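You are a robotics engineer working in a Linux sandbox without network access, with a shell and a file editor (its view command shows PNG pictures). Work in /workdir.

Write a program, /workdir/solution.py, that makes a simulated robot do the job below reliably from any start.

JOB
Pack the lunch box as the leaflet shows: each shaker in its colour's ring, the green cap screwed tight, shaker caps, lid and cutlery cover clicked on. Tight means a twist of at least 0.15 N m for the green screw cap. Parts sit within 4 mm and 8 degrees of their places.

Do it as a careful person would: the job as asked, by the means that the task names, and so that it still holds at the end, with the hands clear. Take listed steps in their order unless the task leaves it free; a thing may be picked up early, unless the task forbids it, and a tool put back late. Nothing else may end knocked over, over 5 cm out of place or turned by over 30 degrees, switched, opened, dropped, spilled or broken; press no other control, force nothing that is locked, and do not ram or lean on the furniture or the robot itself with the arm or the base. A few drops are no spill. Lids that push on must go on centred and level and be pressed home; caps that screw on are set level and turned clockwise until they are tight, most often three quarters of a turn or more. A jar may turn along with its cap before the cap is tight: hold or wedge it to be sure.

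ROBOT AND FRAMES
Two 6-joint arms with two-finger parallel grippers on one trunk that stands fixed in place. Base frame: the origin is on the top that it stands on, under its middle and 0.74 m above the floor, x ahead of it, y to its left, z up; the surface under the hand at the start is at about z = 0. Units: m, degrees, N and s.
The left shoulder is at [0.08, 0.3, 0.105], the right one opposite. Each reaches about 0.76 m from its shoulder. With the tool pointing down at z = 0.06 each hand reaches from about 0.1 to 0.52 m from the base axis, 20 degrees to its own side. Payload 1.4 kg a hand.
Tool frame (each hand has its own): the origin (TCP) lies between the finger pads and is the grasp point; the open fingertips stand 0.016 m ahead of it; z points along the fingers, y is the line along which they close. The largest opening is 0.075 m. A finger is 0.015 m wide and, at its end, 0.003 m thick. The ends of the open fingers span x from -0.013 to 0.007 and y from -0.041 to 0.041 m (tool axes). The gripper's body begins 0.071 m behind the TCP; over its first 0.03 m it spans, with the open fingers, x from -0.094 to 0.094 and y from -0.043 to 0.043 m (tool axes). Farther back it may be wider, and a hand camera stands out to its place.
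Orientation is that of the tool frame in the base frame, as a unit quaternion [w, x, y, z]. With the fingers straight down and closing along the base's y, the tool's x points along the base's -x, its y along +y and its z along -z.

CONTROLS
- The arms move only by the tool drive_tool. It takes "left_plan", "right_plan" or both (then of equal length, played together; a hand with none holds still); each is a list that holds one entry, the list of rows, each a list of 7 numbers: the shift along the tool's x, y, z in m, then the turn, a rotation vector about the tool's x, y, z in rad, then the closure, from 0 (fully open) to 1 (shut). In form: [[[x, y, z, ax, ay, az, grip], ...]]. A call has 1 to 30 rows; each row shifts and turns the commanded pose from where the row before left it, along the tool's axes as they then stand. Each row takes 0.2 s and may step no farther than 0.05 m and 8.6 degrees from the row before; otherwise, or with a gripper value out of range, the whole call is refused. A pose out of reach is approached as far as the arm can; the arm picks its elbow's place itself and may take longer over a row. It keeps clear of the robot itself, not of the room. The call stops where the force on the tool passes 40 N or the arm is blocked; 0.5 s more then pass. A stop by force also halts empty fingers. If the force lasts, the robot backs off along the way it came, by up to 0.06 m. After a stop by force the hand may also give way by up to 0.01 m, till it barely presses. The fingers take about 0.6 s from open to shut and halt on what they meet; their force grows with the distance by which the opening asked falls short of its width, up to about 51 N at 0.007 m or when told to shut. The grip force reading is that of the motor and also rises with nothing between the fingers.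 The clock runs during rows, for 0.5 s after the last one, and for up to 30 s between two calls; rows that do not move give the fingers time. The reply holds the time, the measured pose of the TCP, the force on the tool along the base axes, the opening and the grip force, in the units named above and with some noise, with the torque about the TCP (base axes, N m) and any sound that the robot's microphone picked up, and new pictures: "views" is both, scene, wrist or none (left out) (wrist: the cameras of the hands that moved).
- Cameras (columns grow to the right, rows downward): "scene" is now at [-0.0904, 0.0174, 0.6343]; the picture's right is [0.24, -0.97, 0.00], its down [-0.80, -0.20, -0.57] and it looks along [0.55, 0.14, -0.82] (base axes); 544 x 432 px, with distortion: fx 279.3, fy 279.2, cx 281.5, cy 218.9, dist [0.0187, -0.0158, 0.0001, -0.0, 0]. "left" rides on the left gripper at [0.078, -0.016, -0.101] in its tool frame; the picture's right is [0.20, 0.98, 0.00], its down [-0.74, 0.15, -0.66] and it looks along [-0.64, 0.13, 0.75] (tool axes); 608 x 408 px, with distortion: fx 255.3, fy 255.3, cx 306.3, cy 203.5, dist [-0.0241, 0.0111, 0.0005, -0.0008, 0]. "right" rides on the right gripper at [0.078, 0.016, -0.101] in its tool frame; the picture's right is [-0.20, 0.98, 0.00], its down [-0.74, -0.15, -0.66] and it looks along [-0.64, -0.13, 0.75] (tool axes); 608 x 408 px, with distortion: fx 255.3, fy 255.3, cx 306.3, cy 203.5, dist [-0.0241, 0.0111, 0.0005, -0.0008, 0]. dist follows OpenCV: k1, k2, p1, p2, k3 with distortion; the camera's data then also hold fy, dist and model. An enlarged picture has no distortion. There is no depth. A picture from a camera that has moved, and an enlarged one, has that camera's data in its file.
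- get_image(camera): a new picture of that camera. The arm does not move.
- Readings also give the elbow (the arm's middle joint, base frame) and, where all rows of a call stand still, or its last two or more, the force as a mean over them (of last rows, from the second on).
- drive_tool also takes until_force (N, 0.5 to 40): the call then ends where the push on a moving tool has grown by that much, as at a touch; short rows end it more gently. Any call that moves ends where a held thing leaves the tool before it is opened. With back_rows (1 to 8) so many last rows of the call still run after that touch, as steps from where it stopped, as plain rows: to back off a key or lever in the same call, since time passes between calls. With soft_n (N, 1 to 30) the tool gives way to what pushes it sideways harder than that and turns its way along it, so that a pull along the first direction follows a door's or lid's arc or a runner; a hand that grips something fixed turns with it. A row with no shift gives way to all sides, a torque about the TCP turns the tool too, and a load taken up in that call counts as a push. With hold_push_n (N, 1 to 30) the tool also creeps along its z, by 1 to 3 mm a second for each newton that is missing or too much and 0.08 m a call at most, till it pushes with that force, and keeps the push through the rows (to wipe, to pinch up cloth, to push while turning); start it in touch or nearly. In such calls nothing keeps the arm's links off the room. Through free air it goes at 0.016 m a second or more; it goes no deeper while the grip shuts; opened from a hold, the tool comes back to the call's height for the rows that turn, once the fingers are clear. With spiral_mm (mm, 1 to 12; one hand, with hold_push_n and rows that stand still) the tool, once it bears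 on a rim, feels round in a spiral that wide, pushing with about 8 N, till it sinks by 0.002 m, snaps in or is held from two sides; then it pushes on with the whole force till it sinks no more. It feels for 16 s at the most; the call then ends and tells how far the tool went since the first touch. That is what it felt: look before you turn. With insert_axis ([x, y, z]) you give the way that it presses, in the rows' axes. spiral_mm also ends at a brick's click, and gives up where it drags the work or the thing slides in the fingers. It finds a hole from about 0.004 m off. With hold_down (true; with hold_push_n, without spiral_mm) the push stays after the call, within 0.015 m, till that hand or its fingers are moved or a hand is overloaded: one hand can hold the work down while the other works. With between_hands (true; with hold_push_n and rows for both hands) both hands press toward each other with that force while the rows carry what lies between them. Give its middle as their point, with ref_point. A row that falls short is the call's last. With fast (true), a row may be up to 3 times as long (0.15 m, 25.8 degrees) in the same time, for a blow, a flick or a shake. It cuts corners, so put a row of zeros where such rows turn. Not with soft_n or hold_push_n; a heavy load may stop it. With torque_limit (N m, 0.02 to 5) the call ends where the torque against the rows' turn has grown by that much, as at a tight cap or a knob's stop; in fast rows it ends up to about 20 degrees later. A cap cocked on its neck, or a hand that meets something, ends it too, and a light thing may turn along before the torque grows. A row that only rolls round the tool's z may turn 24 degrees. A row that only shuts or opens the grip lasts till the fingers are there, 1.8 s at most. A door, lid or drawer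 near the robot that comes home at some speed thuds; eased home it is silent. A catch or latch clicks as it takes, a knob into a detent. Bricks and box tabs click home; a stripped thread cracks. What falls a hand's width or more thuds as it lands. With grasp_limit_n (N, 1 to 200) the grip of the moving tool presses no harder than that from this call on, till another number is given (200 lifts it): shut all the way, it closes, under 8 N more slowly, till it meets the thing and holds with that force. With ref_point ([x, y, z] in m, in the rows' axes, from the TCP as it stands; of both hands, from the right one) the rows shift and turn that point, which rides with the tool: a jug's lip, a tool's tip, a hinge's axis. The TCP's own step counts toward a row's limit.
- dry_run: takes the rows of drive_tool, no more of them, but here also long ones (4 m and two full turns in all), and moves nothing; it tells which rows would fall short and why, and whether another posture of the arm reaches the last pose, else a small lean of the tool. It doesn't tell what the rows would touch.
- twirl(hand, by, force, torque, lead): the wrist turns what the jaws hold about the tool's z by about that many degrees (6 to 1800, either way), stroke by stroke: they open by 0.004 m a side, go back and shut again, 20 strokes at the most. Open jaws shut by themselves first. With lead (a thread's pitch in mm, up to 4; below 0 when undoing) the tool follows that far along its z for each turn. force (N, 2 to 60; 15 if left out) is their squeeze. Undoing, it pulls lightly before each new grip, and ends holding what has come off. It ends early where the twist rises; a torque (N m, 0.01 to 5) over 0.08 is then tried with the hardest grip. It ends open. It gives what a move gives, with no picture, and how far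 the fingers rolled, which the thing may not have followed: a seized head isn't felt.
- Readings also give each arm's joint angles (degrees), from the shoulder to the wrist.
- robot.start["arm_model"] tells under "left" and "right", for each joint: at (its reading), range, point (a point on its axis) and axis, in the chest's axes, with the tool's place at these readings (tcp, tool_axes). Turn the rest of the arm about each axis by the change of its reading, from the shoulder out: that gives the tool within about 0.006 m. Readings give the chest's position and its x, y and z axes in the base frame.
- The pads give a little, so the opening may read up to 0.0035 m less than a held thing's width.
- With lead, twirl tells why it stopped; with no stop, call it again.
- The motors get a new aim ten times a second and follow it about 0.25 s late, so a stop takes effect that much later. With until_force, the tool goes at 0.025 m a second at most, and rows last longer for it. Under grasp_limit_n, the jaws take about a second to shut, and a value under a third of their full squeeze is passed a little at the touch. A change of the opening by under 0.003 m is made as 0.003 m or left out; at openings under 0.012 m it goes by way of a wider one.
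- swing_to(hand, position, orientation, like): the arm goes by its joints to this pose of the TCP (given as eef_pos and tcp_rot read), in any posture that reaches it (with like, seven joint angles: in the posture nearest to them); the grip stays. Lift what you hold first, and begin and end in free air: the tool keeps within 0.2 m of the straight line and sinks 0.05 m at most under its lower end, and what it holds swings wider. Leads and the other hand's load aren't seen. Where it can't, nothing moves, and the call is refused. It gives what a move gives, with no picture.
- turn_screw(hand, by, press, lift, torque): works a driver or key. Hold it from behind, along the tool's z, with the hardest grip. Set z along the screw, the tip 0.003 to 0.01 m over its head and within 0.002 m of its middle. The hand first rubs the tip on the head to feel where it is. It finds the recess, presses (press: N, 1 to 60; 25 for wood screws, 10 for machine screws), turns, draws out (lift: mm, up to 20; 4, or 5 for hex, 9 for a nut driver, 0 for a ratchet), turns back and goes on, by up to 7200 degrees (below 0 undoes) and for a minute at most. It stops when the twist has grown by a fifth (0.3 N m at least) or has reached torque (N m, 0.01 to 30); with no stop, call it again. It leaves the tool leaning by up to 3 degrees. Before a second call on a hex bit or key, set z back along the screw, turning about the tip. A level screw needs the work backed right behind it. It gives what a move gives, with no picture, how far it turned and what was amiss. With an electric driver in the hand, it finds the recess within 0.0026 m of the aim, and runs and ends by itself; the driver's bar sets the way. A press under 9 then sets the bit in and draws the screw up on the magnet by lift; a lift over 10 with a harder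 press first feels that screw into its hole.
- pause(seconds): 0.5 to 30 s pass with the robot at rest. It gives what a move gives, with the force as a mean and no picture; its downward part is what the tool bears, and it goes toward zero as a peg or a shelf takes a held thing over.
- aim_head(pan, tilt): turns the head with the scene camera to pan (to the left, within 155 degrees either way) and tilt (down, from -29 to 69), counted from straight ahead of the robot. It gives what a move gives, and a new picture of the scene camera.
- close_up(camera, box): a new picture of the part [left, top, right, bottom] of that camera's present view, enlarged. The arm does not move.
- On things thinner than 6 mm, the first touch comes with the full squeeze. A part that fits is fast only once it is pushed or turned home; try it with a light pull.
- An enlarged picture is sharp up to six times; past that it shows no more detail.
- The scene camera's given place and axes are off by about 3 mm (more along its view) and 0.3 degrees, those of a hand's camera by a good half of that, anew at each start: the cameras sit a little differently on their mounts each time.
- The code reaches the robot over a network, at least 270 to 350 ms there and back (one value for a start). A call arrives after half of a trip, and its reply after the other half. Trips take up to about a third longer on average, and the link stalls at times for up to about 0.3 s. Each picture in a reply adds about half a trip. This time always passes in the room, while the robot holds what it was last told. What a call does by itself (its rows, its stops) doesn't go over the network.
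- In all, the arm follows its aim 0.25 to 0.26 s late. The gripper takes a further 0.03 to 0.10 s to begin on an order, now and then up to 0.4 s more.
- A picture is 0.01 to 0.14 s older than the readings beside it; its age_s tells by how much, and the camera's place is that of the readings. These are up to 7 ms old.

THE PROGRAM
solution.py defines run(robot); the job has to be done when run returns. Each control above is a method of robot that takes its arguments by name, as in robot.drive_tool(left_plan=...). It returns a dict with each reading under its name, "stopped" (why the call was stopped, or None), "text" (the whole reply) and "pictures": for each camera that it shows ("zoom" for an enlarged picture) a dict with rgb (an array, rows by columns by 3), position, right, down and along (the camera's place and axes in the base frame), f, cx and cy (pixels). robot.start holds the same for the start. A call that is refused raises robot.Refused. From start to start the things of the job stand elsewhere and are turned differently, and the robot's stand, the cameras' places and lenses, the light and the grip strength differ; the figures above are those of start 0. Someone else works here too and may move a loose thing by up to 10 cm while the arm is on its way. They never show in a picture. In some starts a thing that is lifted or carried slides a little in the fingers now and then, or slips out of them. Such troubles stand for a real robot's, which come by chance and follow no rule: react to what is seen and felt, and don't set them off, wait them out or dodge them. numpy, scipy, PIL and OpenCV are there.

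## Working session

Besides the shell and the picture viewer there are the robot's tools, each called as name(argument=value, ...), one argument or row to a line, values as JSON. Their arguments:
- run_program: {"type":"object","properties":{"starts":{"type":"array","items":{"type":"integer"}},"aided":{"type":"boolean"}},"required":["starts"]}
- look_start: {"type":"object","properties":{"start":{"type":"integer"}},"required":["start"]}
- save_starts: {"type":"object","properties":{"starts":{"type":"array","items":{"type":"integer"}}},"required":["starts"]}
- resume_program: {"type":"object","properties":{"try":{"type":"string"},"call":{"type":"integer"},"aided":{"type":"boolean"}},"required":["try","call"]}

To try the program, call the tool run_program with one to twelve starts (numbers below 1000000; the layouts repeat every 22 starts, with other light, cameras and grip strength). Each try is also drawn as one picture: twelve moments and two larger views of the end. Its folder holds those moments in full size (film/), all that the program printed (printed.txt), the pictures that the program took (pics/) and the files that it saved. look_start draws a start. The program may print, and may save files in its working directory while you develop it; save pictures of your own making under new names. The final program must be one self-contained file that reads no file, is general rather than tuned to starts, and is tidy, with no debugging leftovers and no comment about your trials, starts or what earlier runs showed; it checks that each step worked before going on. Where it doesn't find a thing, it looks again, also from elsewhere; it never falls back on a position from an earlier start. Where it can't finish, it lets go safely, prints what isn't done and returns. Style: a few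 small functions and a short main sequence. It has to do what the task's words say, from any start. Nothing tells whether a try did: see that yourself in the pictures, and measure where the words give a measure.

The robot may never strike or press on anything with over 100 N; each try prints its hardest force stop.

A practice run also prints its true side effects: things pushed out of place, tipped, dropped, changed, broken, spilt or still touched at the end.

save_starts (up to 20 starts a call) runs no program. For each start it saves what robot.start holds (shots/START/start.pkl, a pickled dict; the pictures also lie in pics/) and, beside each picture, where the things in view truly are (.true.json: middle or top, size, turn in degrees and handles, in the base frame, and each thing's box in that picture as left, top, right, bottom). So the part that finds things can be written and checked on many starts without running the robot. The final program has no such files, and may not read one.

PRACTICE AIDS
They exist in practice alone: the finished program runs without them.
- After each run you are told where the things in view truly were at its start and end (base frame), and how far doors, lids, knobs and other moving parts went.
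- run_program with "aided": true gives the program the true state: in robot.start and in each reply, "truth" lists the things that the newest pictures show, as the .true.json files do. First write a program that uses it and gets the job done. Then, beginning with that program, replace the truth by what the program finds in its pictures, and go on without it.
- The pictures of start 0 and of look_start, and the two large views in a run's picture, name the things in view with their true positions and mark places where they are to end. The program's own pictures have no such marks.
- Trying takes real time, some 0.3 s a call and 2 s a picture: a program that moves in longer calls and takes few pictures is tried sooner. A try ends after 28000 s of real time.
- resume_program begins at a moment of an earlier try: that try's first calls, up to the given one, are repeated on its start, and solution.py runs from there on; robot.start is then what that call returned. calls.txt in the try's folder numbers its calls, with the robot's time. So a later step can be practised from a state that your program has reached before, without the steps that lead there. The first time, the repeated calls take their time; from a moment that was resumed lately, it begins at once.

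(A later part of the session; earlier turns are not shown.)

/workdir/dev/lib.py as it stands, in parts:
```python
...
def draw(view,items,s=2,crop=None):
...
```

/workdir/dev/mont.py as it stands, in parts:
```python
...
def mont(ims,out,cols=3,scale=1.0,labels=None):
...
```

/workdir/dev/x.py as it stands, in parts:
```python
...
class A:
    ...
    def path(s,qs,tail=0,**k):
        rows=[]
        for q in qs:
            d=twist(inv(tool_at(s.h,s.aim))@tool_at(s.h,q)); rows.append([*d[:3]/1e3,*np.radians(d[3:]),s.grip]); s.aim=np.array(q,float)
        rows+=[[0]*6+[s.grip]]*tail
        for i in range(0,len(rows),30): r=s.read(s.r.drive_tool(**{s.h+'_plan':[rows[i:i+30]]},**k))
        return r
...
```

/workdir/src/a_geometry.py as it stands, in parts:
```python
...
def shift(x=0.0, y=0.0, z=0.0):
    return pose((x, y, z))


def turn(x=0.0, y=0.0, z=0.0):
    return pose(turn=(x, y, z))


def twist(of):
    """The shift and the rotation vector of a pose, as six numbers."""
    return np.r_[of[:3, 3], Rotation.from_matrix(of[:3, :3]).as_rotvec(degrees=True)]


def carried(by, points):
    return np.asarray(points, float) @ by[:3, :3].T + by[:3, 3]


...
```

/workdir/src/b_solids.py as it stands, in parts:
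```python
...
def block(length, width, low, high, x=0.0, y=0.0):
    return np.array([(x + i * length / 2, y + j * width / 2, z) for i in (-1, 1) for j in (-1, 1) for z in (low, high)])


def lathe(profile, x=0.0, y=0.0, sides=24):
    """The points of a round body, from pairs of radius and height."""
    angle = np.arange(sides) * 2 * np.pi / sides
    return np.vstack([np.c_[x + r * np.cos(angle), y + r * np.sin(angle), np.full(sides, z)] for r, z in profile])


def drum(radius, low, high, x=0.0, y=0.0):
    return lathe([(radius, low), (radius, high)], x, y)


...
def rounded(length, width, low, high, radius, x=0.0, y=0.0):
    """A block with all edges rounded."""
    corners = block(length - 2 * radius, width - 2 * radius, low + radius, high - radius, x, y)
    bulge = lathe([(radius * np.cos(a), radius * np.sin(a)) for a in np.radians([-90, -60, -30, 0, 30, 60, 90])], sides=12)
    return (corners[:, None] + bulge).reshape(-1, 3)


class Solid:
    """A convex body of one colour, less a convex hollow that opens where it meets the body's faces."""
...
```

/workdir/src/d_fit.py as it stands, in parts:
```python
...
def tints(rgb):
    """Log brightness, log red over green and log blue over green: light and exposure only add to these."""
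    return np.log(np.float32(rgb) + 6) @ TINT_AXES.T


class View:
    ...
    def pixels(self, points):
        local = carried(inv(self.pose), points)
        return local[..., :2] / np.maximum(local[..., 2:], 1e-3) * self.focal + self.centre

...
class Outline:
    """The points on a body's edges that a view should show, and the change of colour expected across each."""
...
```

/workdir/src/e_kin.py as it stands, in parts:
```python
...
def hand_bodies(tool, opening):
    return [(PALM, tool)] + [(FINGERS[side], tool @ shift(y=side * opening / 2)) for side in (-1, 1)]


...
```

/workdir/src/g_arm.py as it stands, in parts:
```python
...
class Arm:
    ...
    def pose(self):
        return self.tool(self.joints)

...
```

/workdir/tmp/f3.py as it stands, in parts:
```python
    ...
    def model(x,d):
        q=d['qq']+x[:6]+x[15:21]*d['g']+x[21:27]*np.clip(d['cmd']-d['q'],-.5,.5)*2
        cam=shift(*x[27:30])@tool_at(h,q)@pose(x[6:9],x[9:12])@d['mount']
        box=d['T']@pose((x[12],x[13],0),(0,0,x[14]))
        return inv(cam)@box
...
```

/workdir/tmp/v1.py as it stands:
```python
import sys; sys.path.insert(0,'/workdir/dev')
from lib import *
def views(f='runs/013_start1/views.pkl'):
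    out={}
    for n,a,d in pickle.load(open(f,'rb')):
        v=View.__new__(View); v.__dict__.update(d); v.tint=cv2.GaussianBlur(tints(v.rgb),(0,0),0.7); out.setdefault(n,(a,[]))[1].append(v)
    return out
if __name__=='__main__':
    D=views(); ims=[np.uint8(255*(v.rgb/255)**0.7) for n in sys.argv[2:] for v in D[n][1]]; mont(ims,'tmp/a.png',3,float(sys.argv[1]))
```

View /workdir/tmp/a.png

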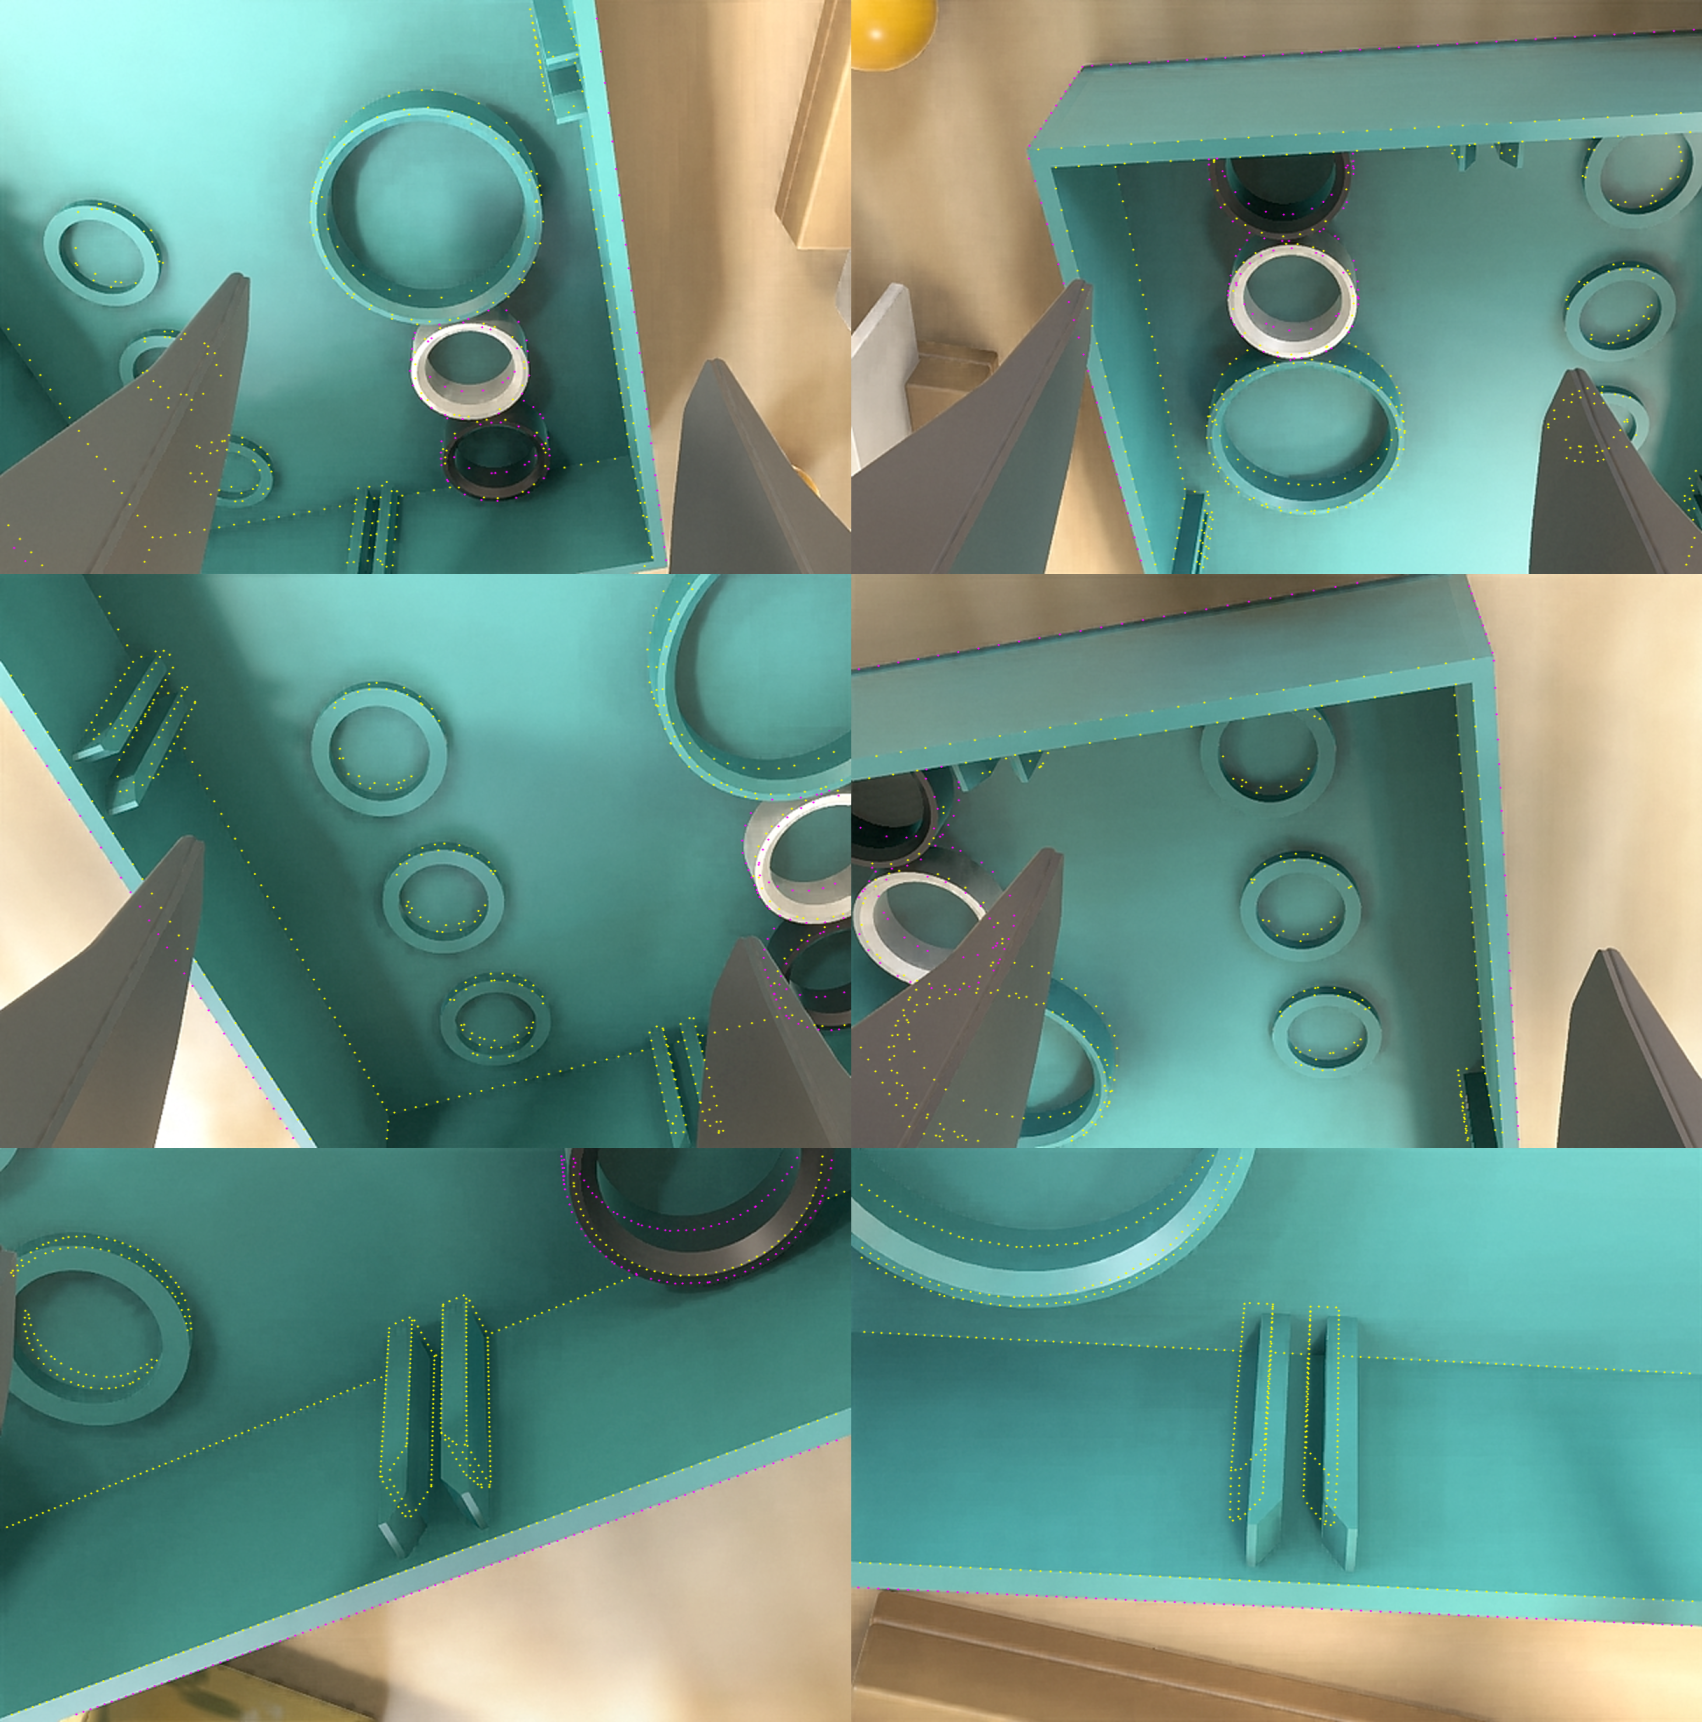

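```bash
cd /workdir; cat > tmp/pf.py <<'E'
import sys; sys.path.insert(0,'/workdir/tmp')
from v1 import *
from scipy.optimize import minimize
def nm(f,x,s): x=np.array(x,float); return minimize(f,x,method='Nelder-Mead',options=dict(initial_simplex=x+np.r_[np.zeros((1,len(x))),np.diag(s)],xatol=.02,fatol=1e-3)).x
def prep(v,s=1.0):
    t=cv2.GaussianBlur(tints(v.rgb),(0,0),s); v.gx=cv2.Sobel(t,cv2.CV_32F,1,0); v.gy=cv2.Sobel(t,cv2.CV_32F,0,1)
def val(o,at):
    v=o.view; p=np.float32(v.pixels(carried(at,o.points)))[None]
    gx,gy=(cv2.remap(g,p[...,0],p[...,1],cv2.INTER_LINEAR)[0] for g in (v.gx,v.gy))
    a=norm(gx*o.across[:,:1]+gy*o.across[:,1:],axis=1); return (a/(a+0.25)).mean()
def tune(model,P,free,V,at,rounds=3,step=0.25,yaw=0.3):
    for v in V: prep(v); v.screens=hand_bodies(v.pose@inv(MOUNT),75) if MOUNT is not None else []
    A=[at]*len(V)
    for r in range(rounds):
        S=model(**P)
        for k,v in enumerate(V):
            o=Outline(v,S,A[k],most=1200); G=np.mgrid[-2.5:2.6:.25,-2.5:2.6:.25].reshape(2,-1).T; x=twist(inv(at)@A[k])
            if r==0: x[:2]=max(G,key=lambda g:val(o,at@shift(*g)))
            sd=np.array([2,2,.6,.15,.15,yaw]); x=nm(lambda x:-val(o,at@pose(x[:3],x[3:]))+0.004*((x/sd)**2).sum(),x,sd/5); A[k]=at@pose(x[:3],x[3:])
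        for n in free:
            c=P[n]+step*np.array([-4,-3,-2,-1,0,1,2,3,4] if r==0 else [-1.6,-.8,-.4,0,.4,.8,1.6]); s=[]
            for x in c:
                try: S=model(**{**P,n:x}); s.append(np.mean([val(Outline(v,S,a,most=900),a) for v,a in zip(V,A)]))
                except Exception: s.append(0)
            P[n]=round(float(c[np.argmax(s)]),2)
        print(r,round(max(s),3),{n:P[n] for n in free},flush=True)
    print([twist(inv(at)@a).round(1) for a in A]); S=model(**P); ims=[]
    for v,a in zip(V,A): v.rgb=np.uint8(255*(v.rgb/255)**0.8); ims.append(draw(v,[(S,a)],s=2))
    return ims
MOUNT=np.eye(4); MOUNT[:3,:3]=np.array([[.2,.98,0],[-.74,.15,-.66],[-.64,.13,.75]]).T; MOUNT=pose((78,-16.5,-104),Rotation.from_matrix(MOUNT[:3,:3]).as_rotvec(degrees=True))
E
cat > tmp/v6.py <<'E'
import sys; sys.path.insert(0,'/workdir/tmp')
from pf import *
D=views()
def tube(c,ro,ri,top,x,y,f): return Solid(c,drum(ro,f,top,x,y),drum(ri,f,top,x,y))
def cup(c,r,wall,top,x,y,f,cw,ch): return [tube(c,r+wall,r,top-ch,x,y,f),Solid(c,drum(r+wall,top-ch,top,x,y),lathe([(r,top-ch),(r+cw,top)],x,y))]
def box(w,f,px,sx,bx,y,pr,sr,wall,ph,sh,cw,ch,t0,td,ty,tr,ti,th,rd,rh,ro,ri,rc):
    S=[Solid('teal',block(226,146,0,42),block(226-2*w,146-2*w,f,42)),*cup('teal',pr,wall,ph,px,y,f,cw,ch),*cup('white',sr,wall,sh,sx,y,f,cw,ch),*cup('black',sr,wall,sh,bx,y,f,cw,ch)]
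    S+=[tube('teal',tr,ti,th,t0+k*td,ty,f) for k in range(3)]
    for a,h in ((0,113-w),(90,73-w)):
        for s in (-1,1): S.append(Solid('teal',carried(turn(z=a),[(x,s*yy,z) for x in (h,h-rd) for yy,z in ((ri,f),(ro,f),(ri,rh-rc),(ro,rh),(ro-.8,rh))])))
    return S
P=dict(w=3,f=3,px=28.5,sx=66.5,bx=95,y=35.75,pr=20.5,sr=10.5,wall=3,ph=13,sh=13.5,cw=2,ch=2.5,t0=22.75,td=33,ty=-35.75,tr=11,ti=8,th=6,rd=5,rh=39,ro=5,ri=2,rc=4)
V=D['rings'][1]+D['seats'][1]+D['rib+x'][1][:2]+D['rib+y'][1][:2]
ims=tune(box,P,[k for k in P if k not in('w',)],V,D['rings'][0],rounds=3)
mont([ims[k] for k in (0,2,3,5,6,9)],'tmp/a.png',3,0.5)
E
time python3 tmp/v6.py
```

```text
0 0.721 {'f': 3.25, 'px': 28.5, 'sx': 66.75, 'bx': 95.25, 'y': 35.75, 'pr': 20.75, 'sr': 10.75, 'wall': 3.0, 'ph': 13.25, 'sh': 13.5, 'cw': 3.0, 'ch': 2.25, 't0': 23.5, 'td': 33.0, 'ty': -35.5, 'tr': 11.0, 'ti': 8.0, 'th': 5.25, 'rd': 5.0, 'rh': 39.75, 'ro': 5.0, 'ri': 2.0, 'rc': 4.25}
1 0.763 {'f': 3.25, 'px': 28.6, 'sx': 66.55, 'bx': 95.45, 'y': 35.85, 'pr': 20.75, 'sr': 10.75, 'wall': 3.0, 'ph': 13.45, 'sh': 13.4, 'cw': 3.0, 'ch': 2.25, 't0': 23.3, 'td': 32.6, 'ty': -35.7, 'tr': 11.4, 'ti': 8.4, 'th': 4.85, 'rd': 5.0, 'rh': 39.75, 'ro': 5.0, 'ri': 2.0, 'rc': 4.15}
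2 0.769 {'f': 3.45, 'px': 28.6, 'sx': 66.65, 'bx': 95.35, 'y': 35.85, 'pr': 20.75, 'sr': 10.75, 'wall': 3.0, 'ph': 13.55, 'sh': 13.5, 'cw': 3.0, 'ch': 2.25, 't0': 23.3, 'td': 32.6, 'ty': -35.7, 'tr': 11.4, 'ti': 8.8, 'th': 4.85, 'rd': 5.0, 'rh': 39.75, 'ro': 5.1, 'ri': 2.0, 'rc': 3.75}
[array([-0.9,  1.3,  0.3, -0. , -0. , -0.1]), array([-1.5,  0.4, -0.1, -0. ,  0.1, -0.1]), array([-0.2, -0.3, -0.2,  0. ,  0. , -0.1]), array([-0.8,  1.3,  1.3, -0.1, -0. , -0.1]), array([-1. ,  0. ,  0.8,  0. , -0. , -0.1]), array([ 0. , -0.4,  0.7, -0. , -0. , -0.1]), array([-0.4,  0.9,  0.1, -0.1, -0.1,  0. ]), array([-1.2,  0.7, -0.2,  0. , -0. , -0.1]), array([-1.7,  0.9,  0.2, -0.1, -0. , -0.1]), array([-1.7, -0.5, -0.4,  0.1, -0. ,  0.2])]
real	1m40.036s
user	1m36.216s
sys	0m0.337s
```

View /workdir/tmp/a.png

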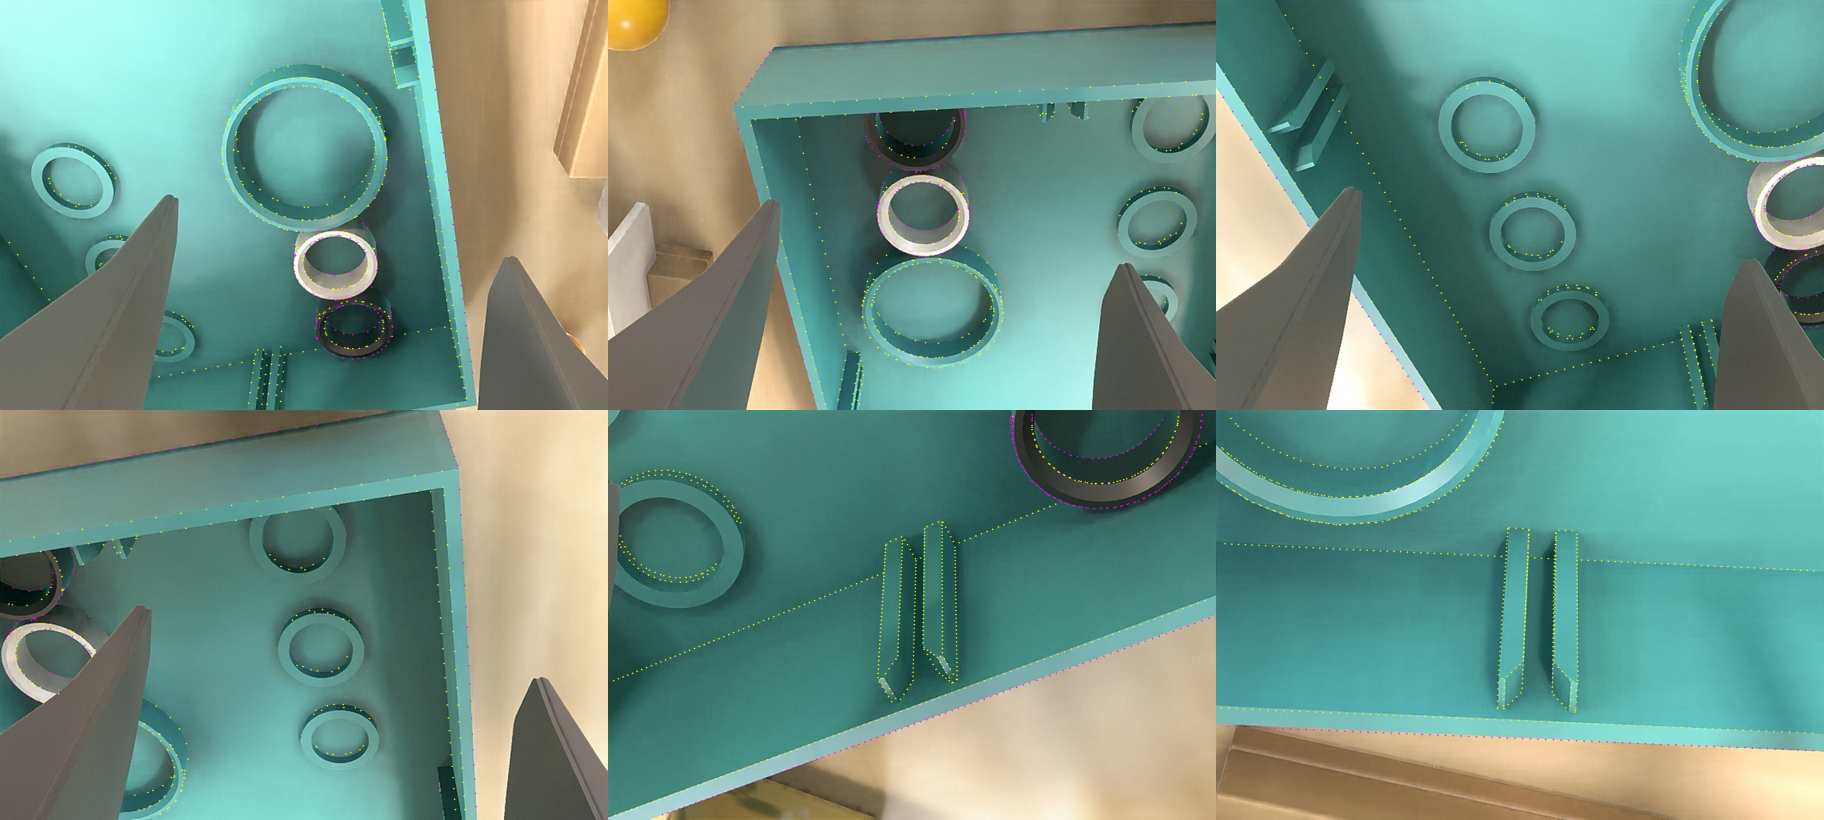

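```bash
cd /workdir; cat > tmp/v7.py <<'E'
import sys; sys.path.insert(0,'/workdir/tmp')
from pf import *
D=views()
def lid(L,W,h,l,w,t,H,rib,rh,c,fl): return [Solid('teal',block(L,W,0,h)),Solid('teal',np.r_[block(l,w,h,H-c),block(l-2*c,w-2*c,H,H)],block(l-2*t,w-2*t,h+fl,H)),Solid('teal',block(l-2*t,rib,h,rh))]
def cover(L,W,h,l,w,H): return [Solid('white',block(L,W,0,h)),Solid('white',block(l,w,h,H))]
def spoon(w,e,a,b,hx,hl,r,top): return [Solid('green',rounded(67.5+e,w,0,top,r,(e-67.5)/2)),Solid('green',np.r_[drum(10,b,b+.01)*(hl/10,1,1),drum(6,a,a+.01)*(hl/10,1,1)]+(hx,0,0))]
def fork(w,e,a,b,n,r,top): return [Solid('orange',rounded(67.5+e,w,0,top,r,(e-67.5)/2)),Solid('orange',np.r_[block(67.5-n,20,a,b,(67.5+n)/2),block(1,w,a,b,e+.5)])]
ims=[]
for n,m,P,st in (('lid',lid,dict(L=233,W=153,h=25,l=150,w=56,t=2.5,H=39,rib=2.5,rh=35,c=1,fl=0),.5),('cover',cover,dict(L=157,W=63,h=9,l=50,w=12,H=21),.4),('spoon',spoon,dict(w=9,e=25,a=.3,b=6,hx=46,hl=21.5,r=2,top=8),.4),('fork',fork,dict(w=9,e=25,a=1,b=4,n=37,r=2,top=8),.5)):
    at,V=D[n]; f=Fit(V,m(**P),at,(6,6,0,0,0,3),8); print(n,twist(inv(at)@f.pose),f.score)
    ims+=tune(m,P,list(P),V,f.pose,rounds=3,step=st,yaw=.5)
mont(ims,'tmp/a.png',3,0.5)
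E
time python3 tmp/v7.py
```

```text
lid [ 1.18  0.43 -0.    0.    0.    0.36] 0.5364101026234727
0 0.778 {'L': 233.5, 'W': 154.0, 'h': 25.5, 'l': 149.0, 'w': 55.5, 't': 2.5, 'H': 37.5, 'rib': 2.5, 'rh': 35.0, 'c': 2.5, 'fl': 0.5}
1 0.792 {'L': 233.7, 'W': 154.0, 'h': 25.1, 'l': 149.2, 'w': 55.3, 't': 2.5, 'H': 37.9, 'rib': 2.5, 'rh': 34.6, 'c': 2.5, 'fl': 0.5}
2 0.793 {'L': 233.9, 'W': 154.2, 'h': 25.1, 'l': 149.2, 'w': 55.3, 't': 2.5, 'H': 37.9, 'rib': 2.7, 'rh': 34.2, 'c': 2.5, 'fl': 0.5}
[array([ 0.6,  0.7,  0.3,  0.1,  0. , -0. ]), array([-0. ,  0.1,  0. ,  0. ,  0. , -0.2]), array([-0.1, -0.3,  0.2,  0. ,  0. , -0.2])]
cover [ 0.56  1.58 -0.    0.    0.    0.07] 0.399115394004038
0 0.684 {'L': 157.0, 'W': 63.0, 'h': 9.0, 'l': 48.4, 'w': 11.6, 'H': 19.4}
1 0.69 {'L': 157.0, 'W': 62.68, 'h': 9.0, 'l': 48.08, 'w': 10.96, 'H': 19.4}
2 0.692 {'L': 156.84, 'W': 62.52, 'h': 9.0, 'l': 48.08, 'w': 11.12, 'H': 19.4}
[array([ 2.3,  0.3, -0.5,  0. ,  0. ,  0.4]), array([ 0.6,  0.2, -0.7,  0.1, -0. ,  0.3]), array([ 0.1, -2.1, -0.4,  0. ,  0.1,  0.4])]
spoon [-3.79 -1.01 -0.   -0.    0.   -0.29] 0.5833669339252749
0 0.816 {'w': 9.0, 'e': 26.6, 'a': -0.1, 'b': 6.0, 'hx': 46.0, 'hl': 21.9, 'r': 2.4, 'top': 8.0}
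1 0.826 {'w': 9.16, 'e': 26.28, 'a': 0.22, 'b': 6.0, 'hx': 46.0, 'hl': 21.9, 'r': 2.4, 'top': 8.0}
2 0.826 {'w': 9.16, 'e': 26.28, 'a': 0.22, 'b': 6.16, 'hx': 46.0, 'hl': 21.9, 'r': 2.4, 'top': 8.0}
[array([-1.2,  0.1, -0.1,  0. ,  0. ,  0.1]), array([ 0. , -1.7,  0.5,  0. , -0. ,  0.1]), array([ 2.1,  0.8, -0.7,  0. , -0. ,  0.1])]
fork [-3.54 -0.02 -0.   -0.    0.    0.66] 0.567517891622284
0 0.784 {'w': 9.0, 'e': 25.0, 'a': 2.0, 'b': 3.5, 'n': 36.5, 'r': 2.0, 'top': 8.0}
1 0.785 {'w': 9.0, 'e': 25.0, 'a': 1.8, 'b': 3.5, 'n': 36.3, 'r': 2.0, 'top': 8.0}
2 0.786 {'w': 9.0, 'e': 25.0, 'a': 1.8, 'b': 3.3, 'n': 35.5, 'r': 2.0, 'top': 7.8}
[array([-2.1, -0. , -0.3,  0. ,  0. , -0.2]), array([ 0.1, -0.8, -0.3,  0. ,  0. , -0.1]), array([ 1.3,  0.7, -0.3,  0. , -0. ,  0.3])]
real	0m30.958s
user	0m29.036s
sys	0m0.357s
```

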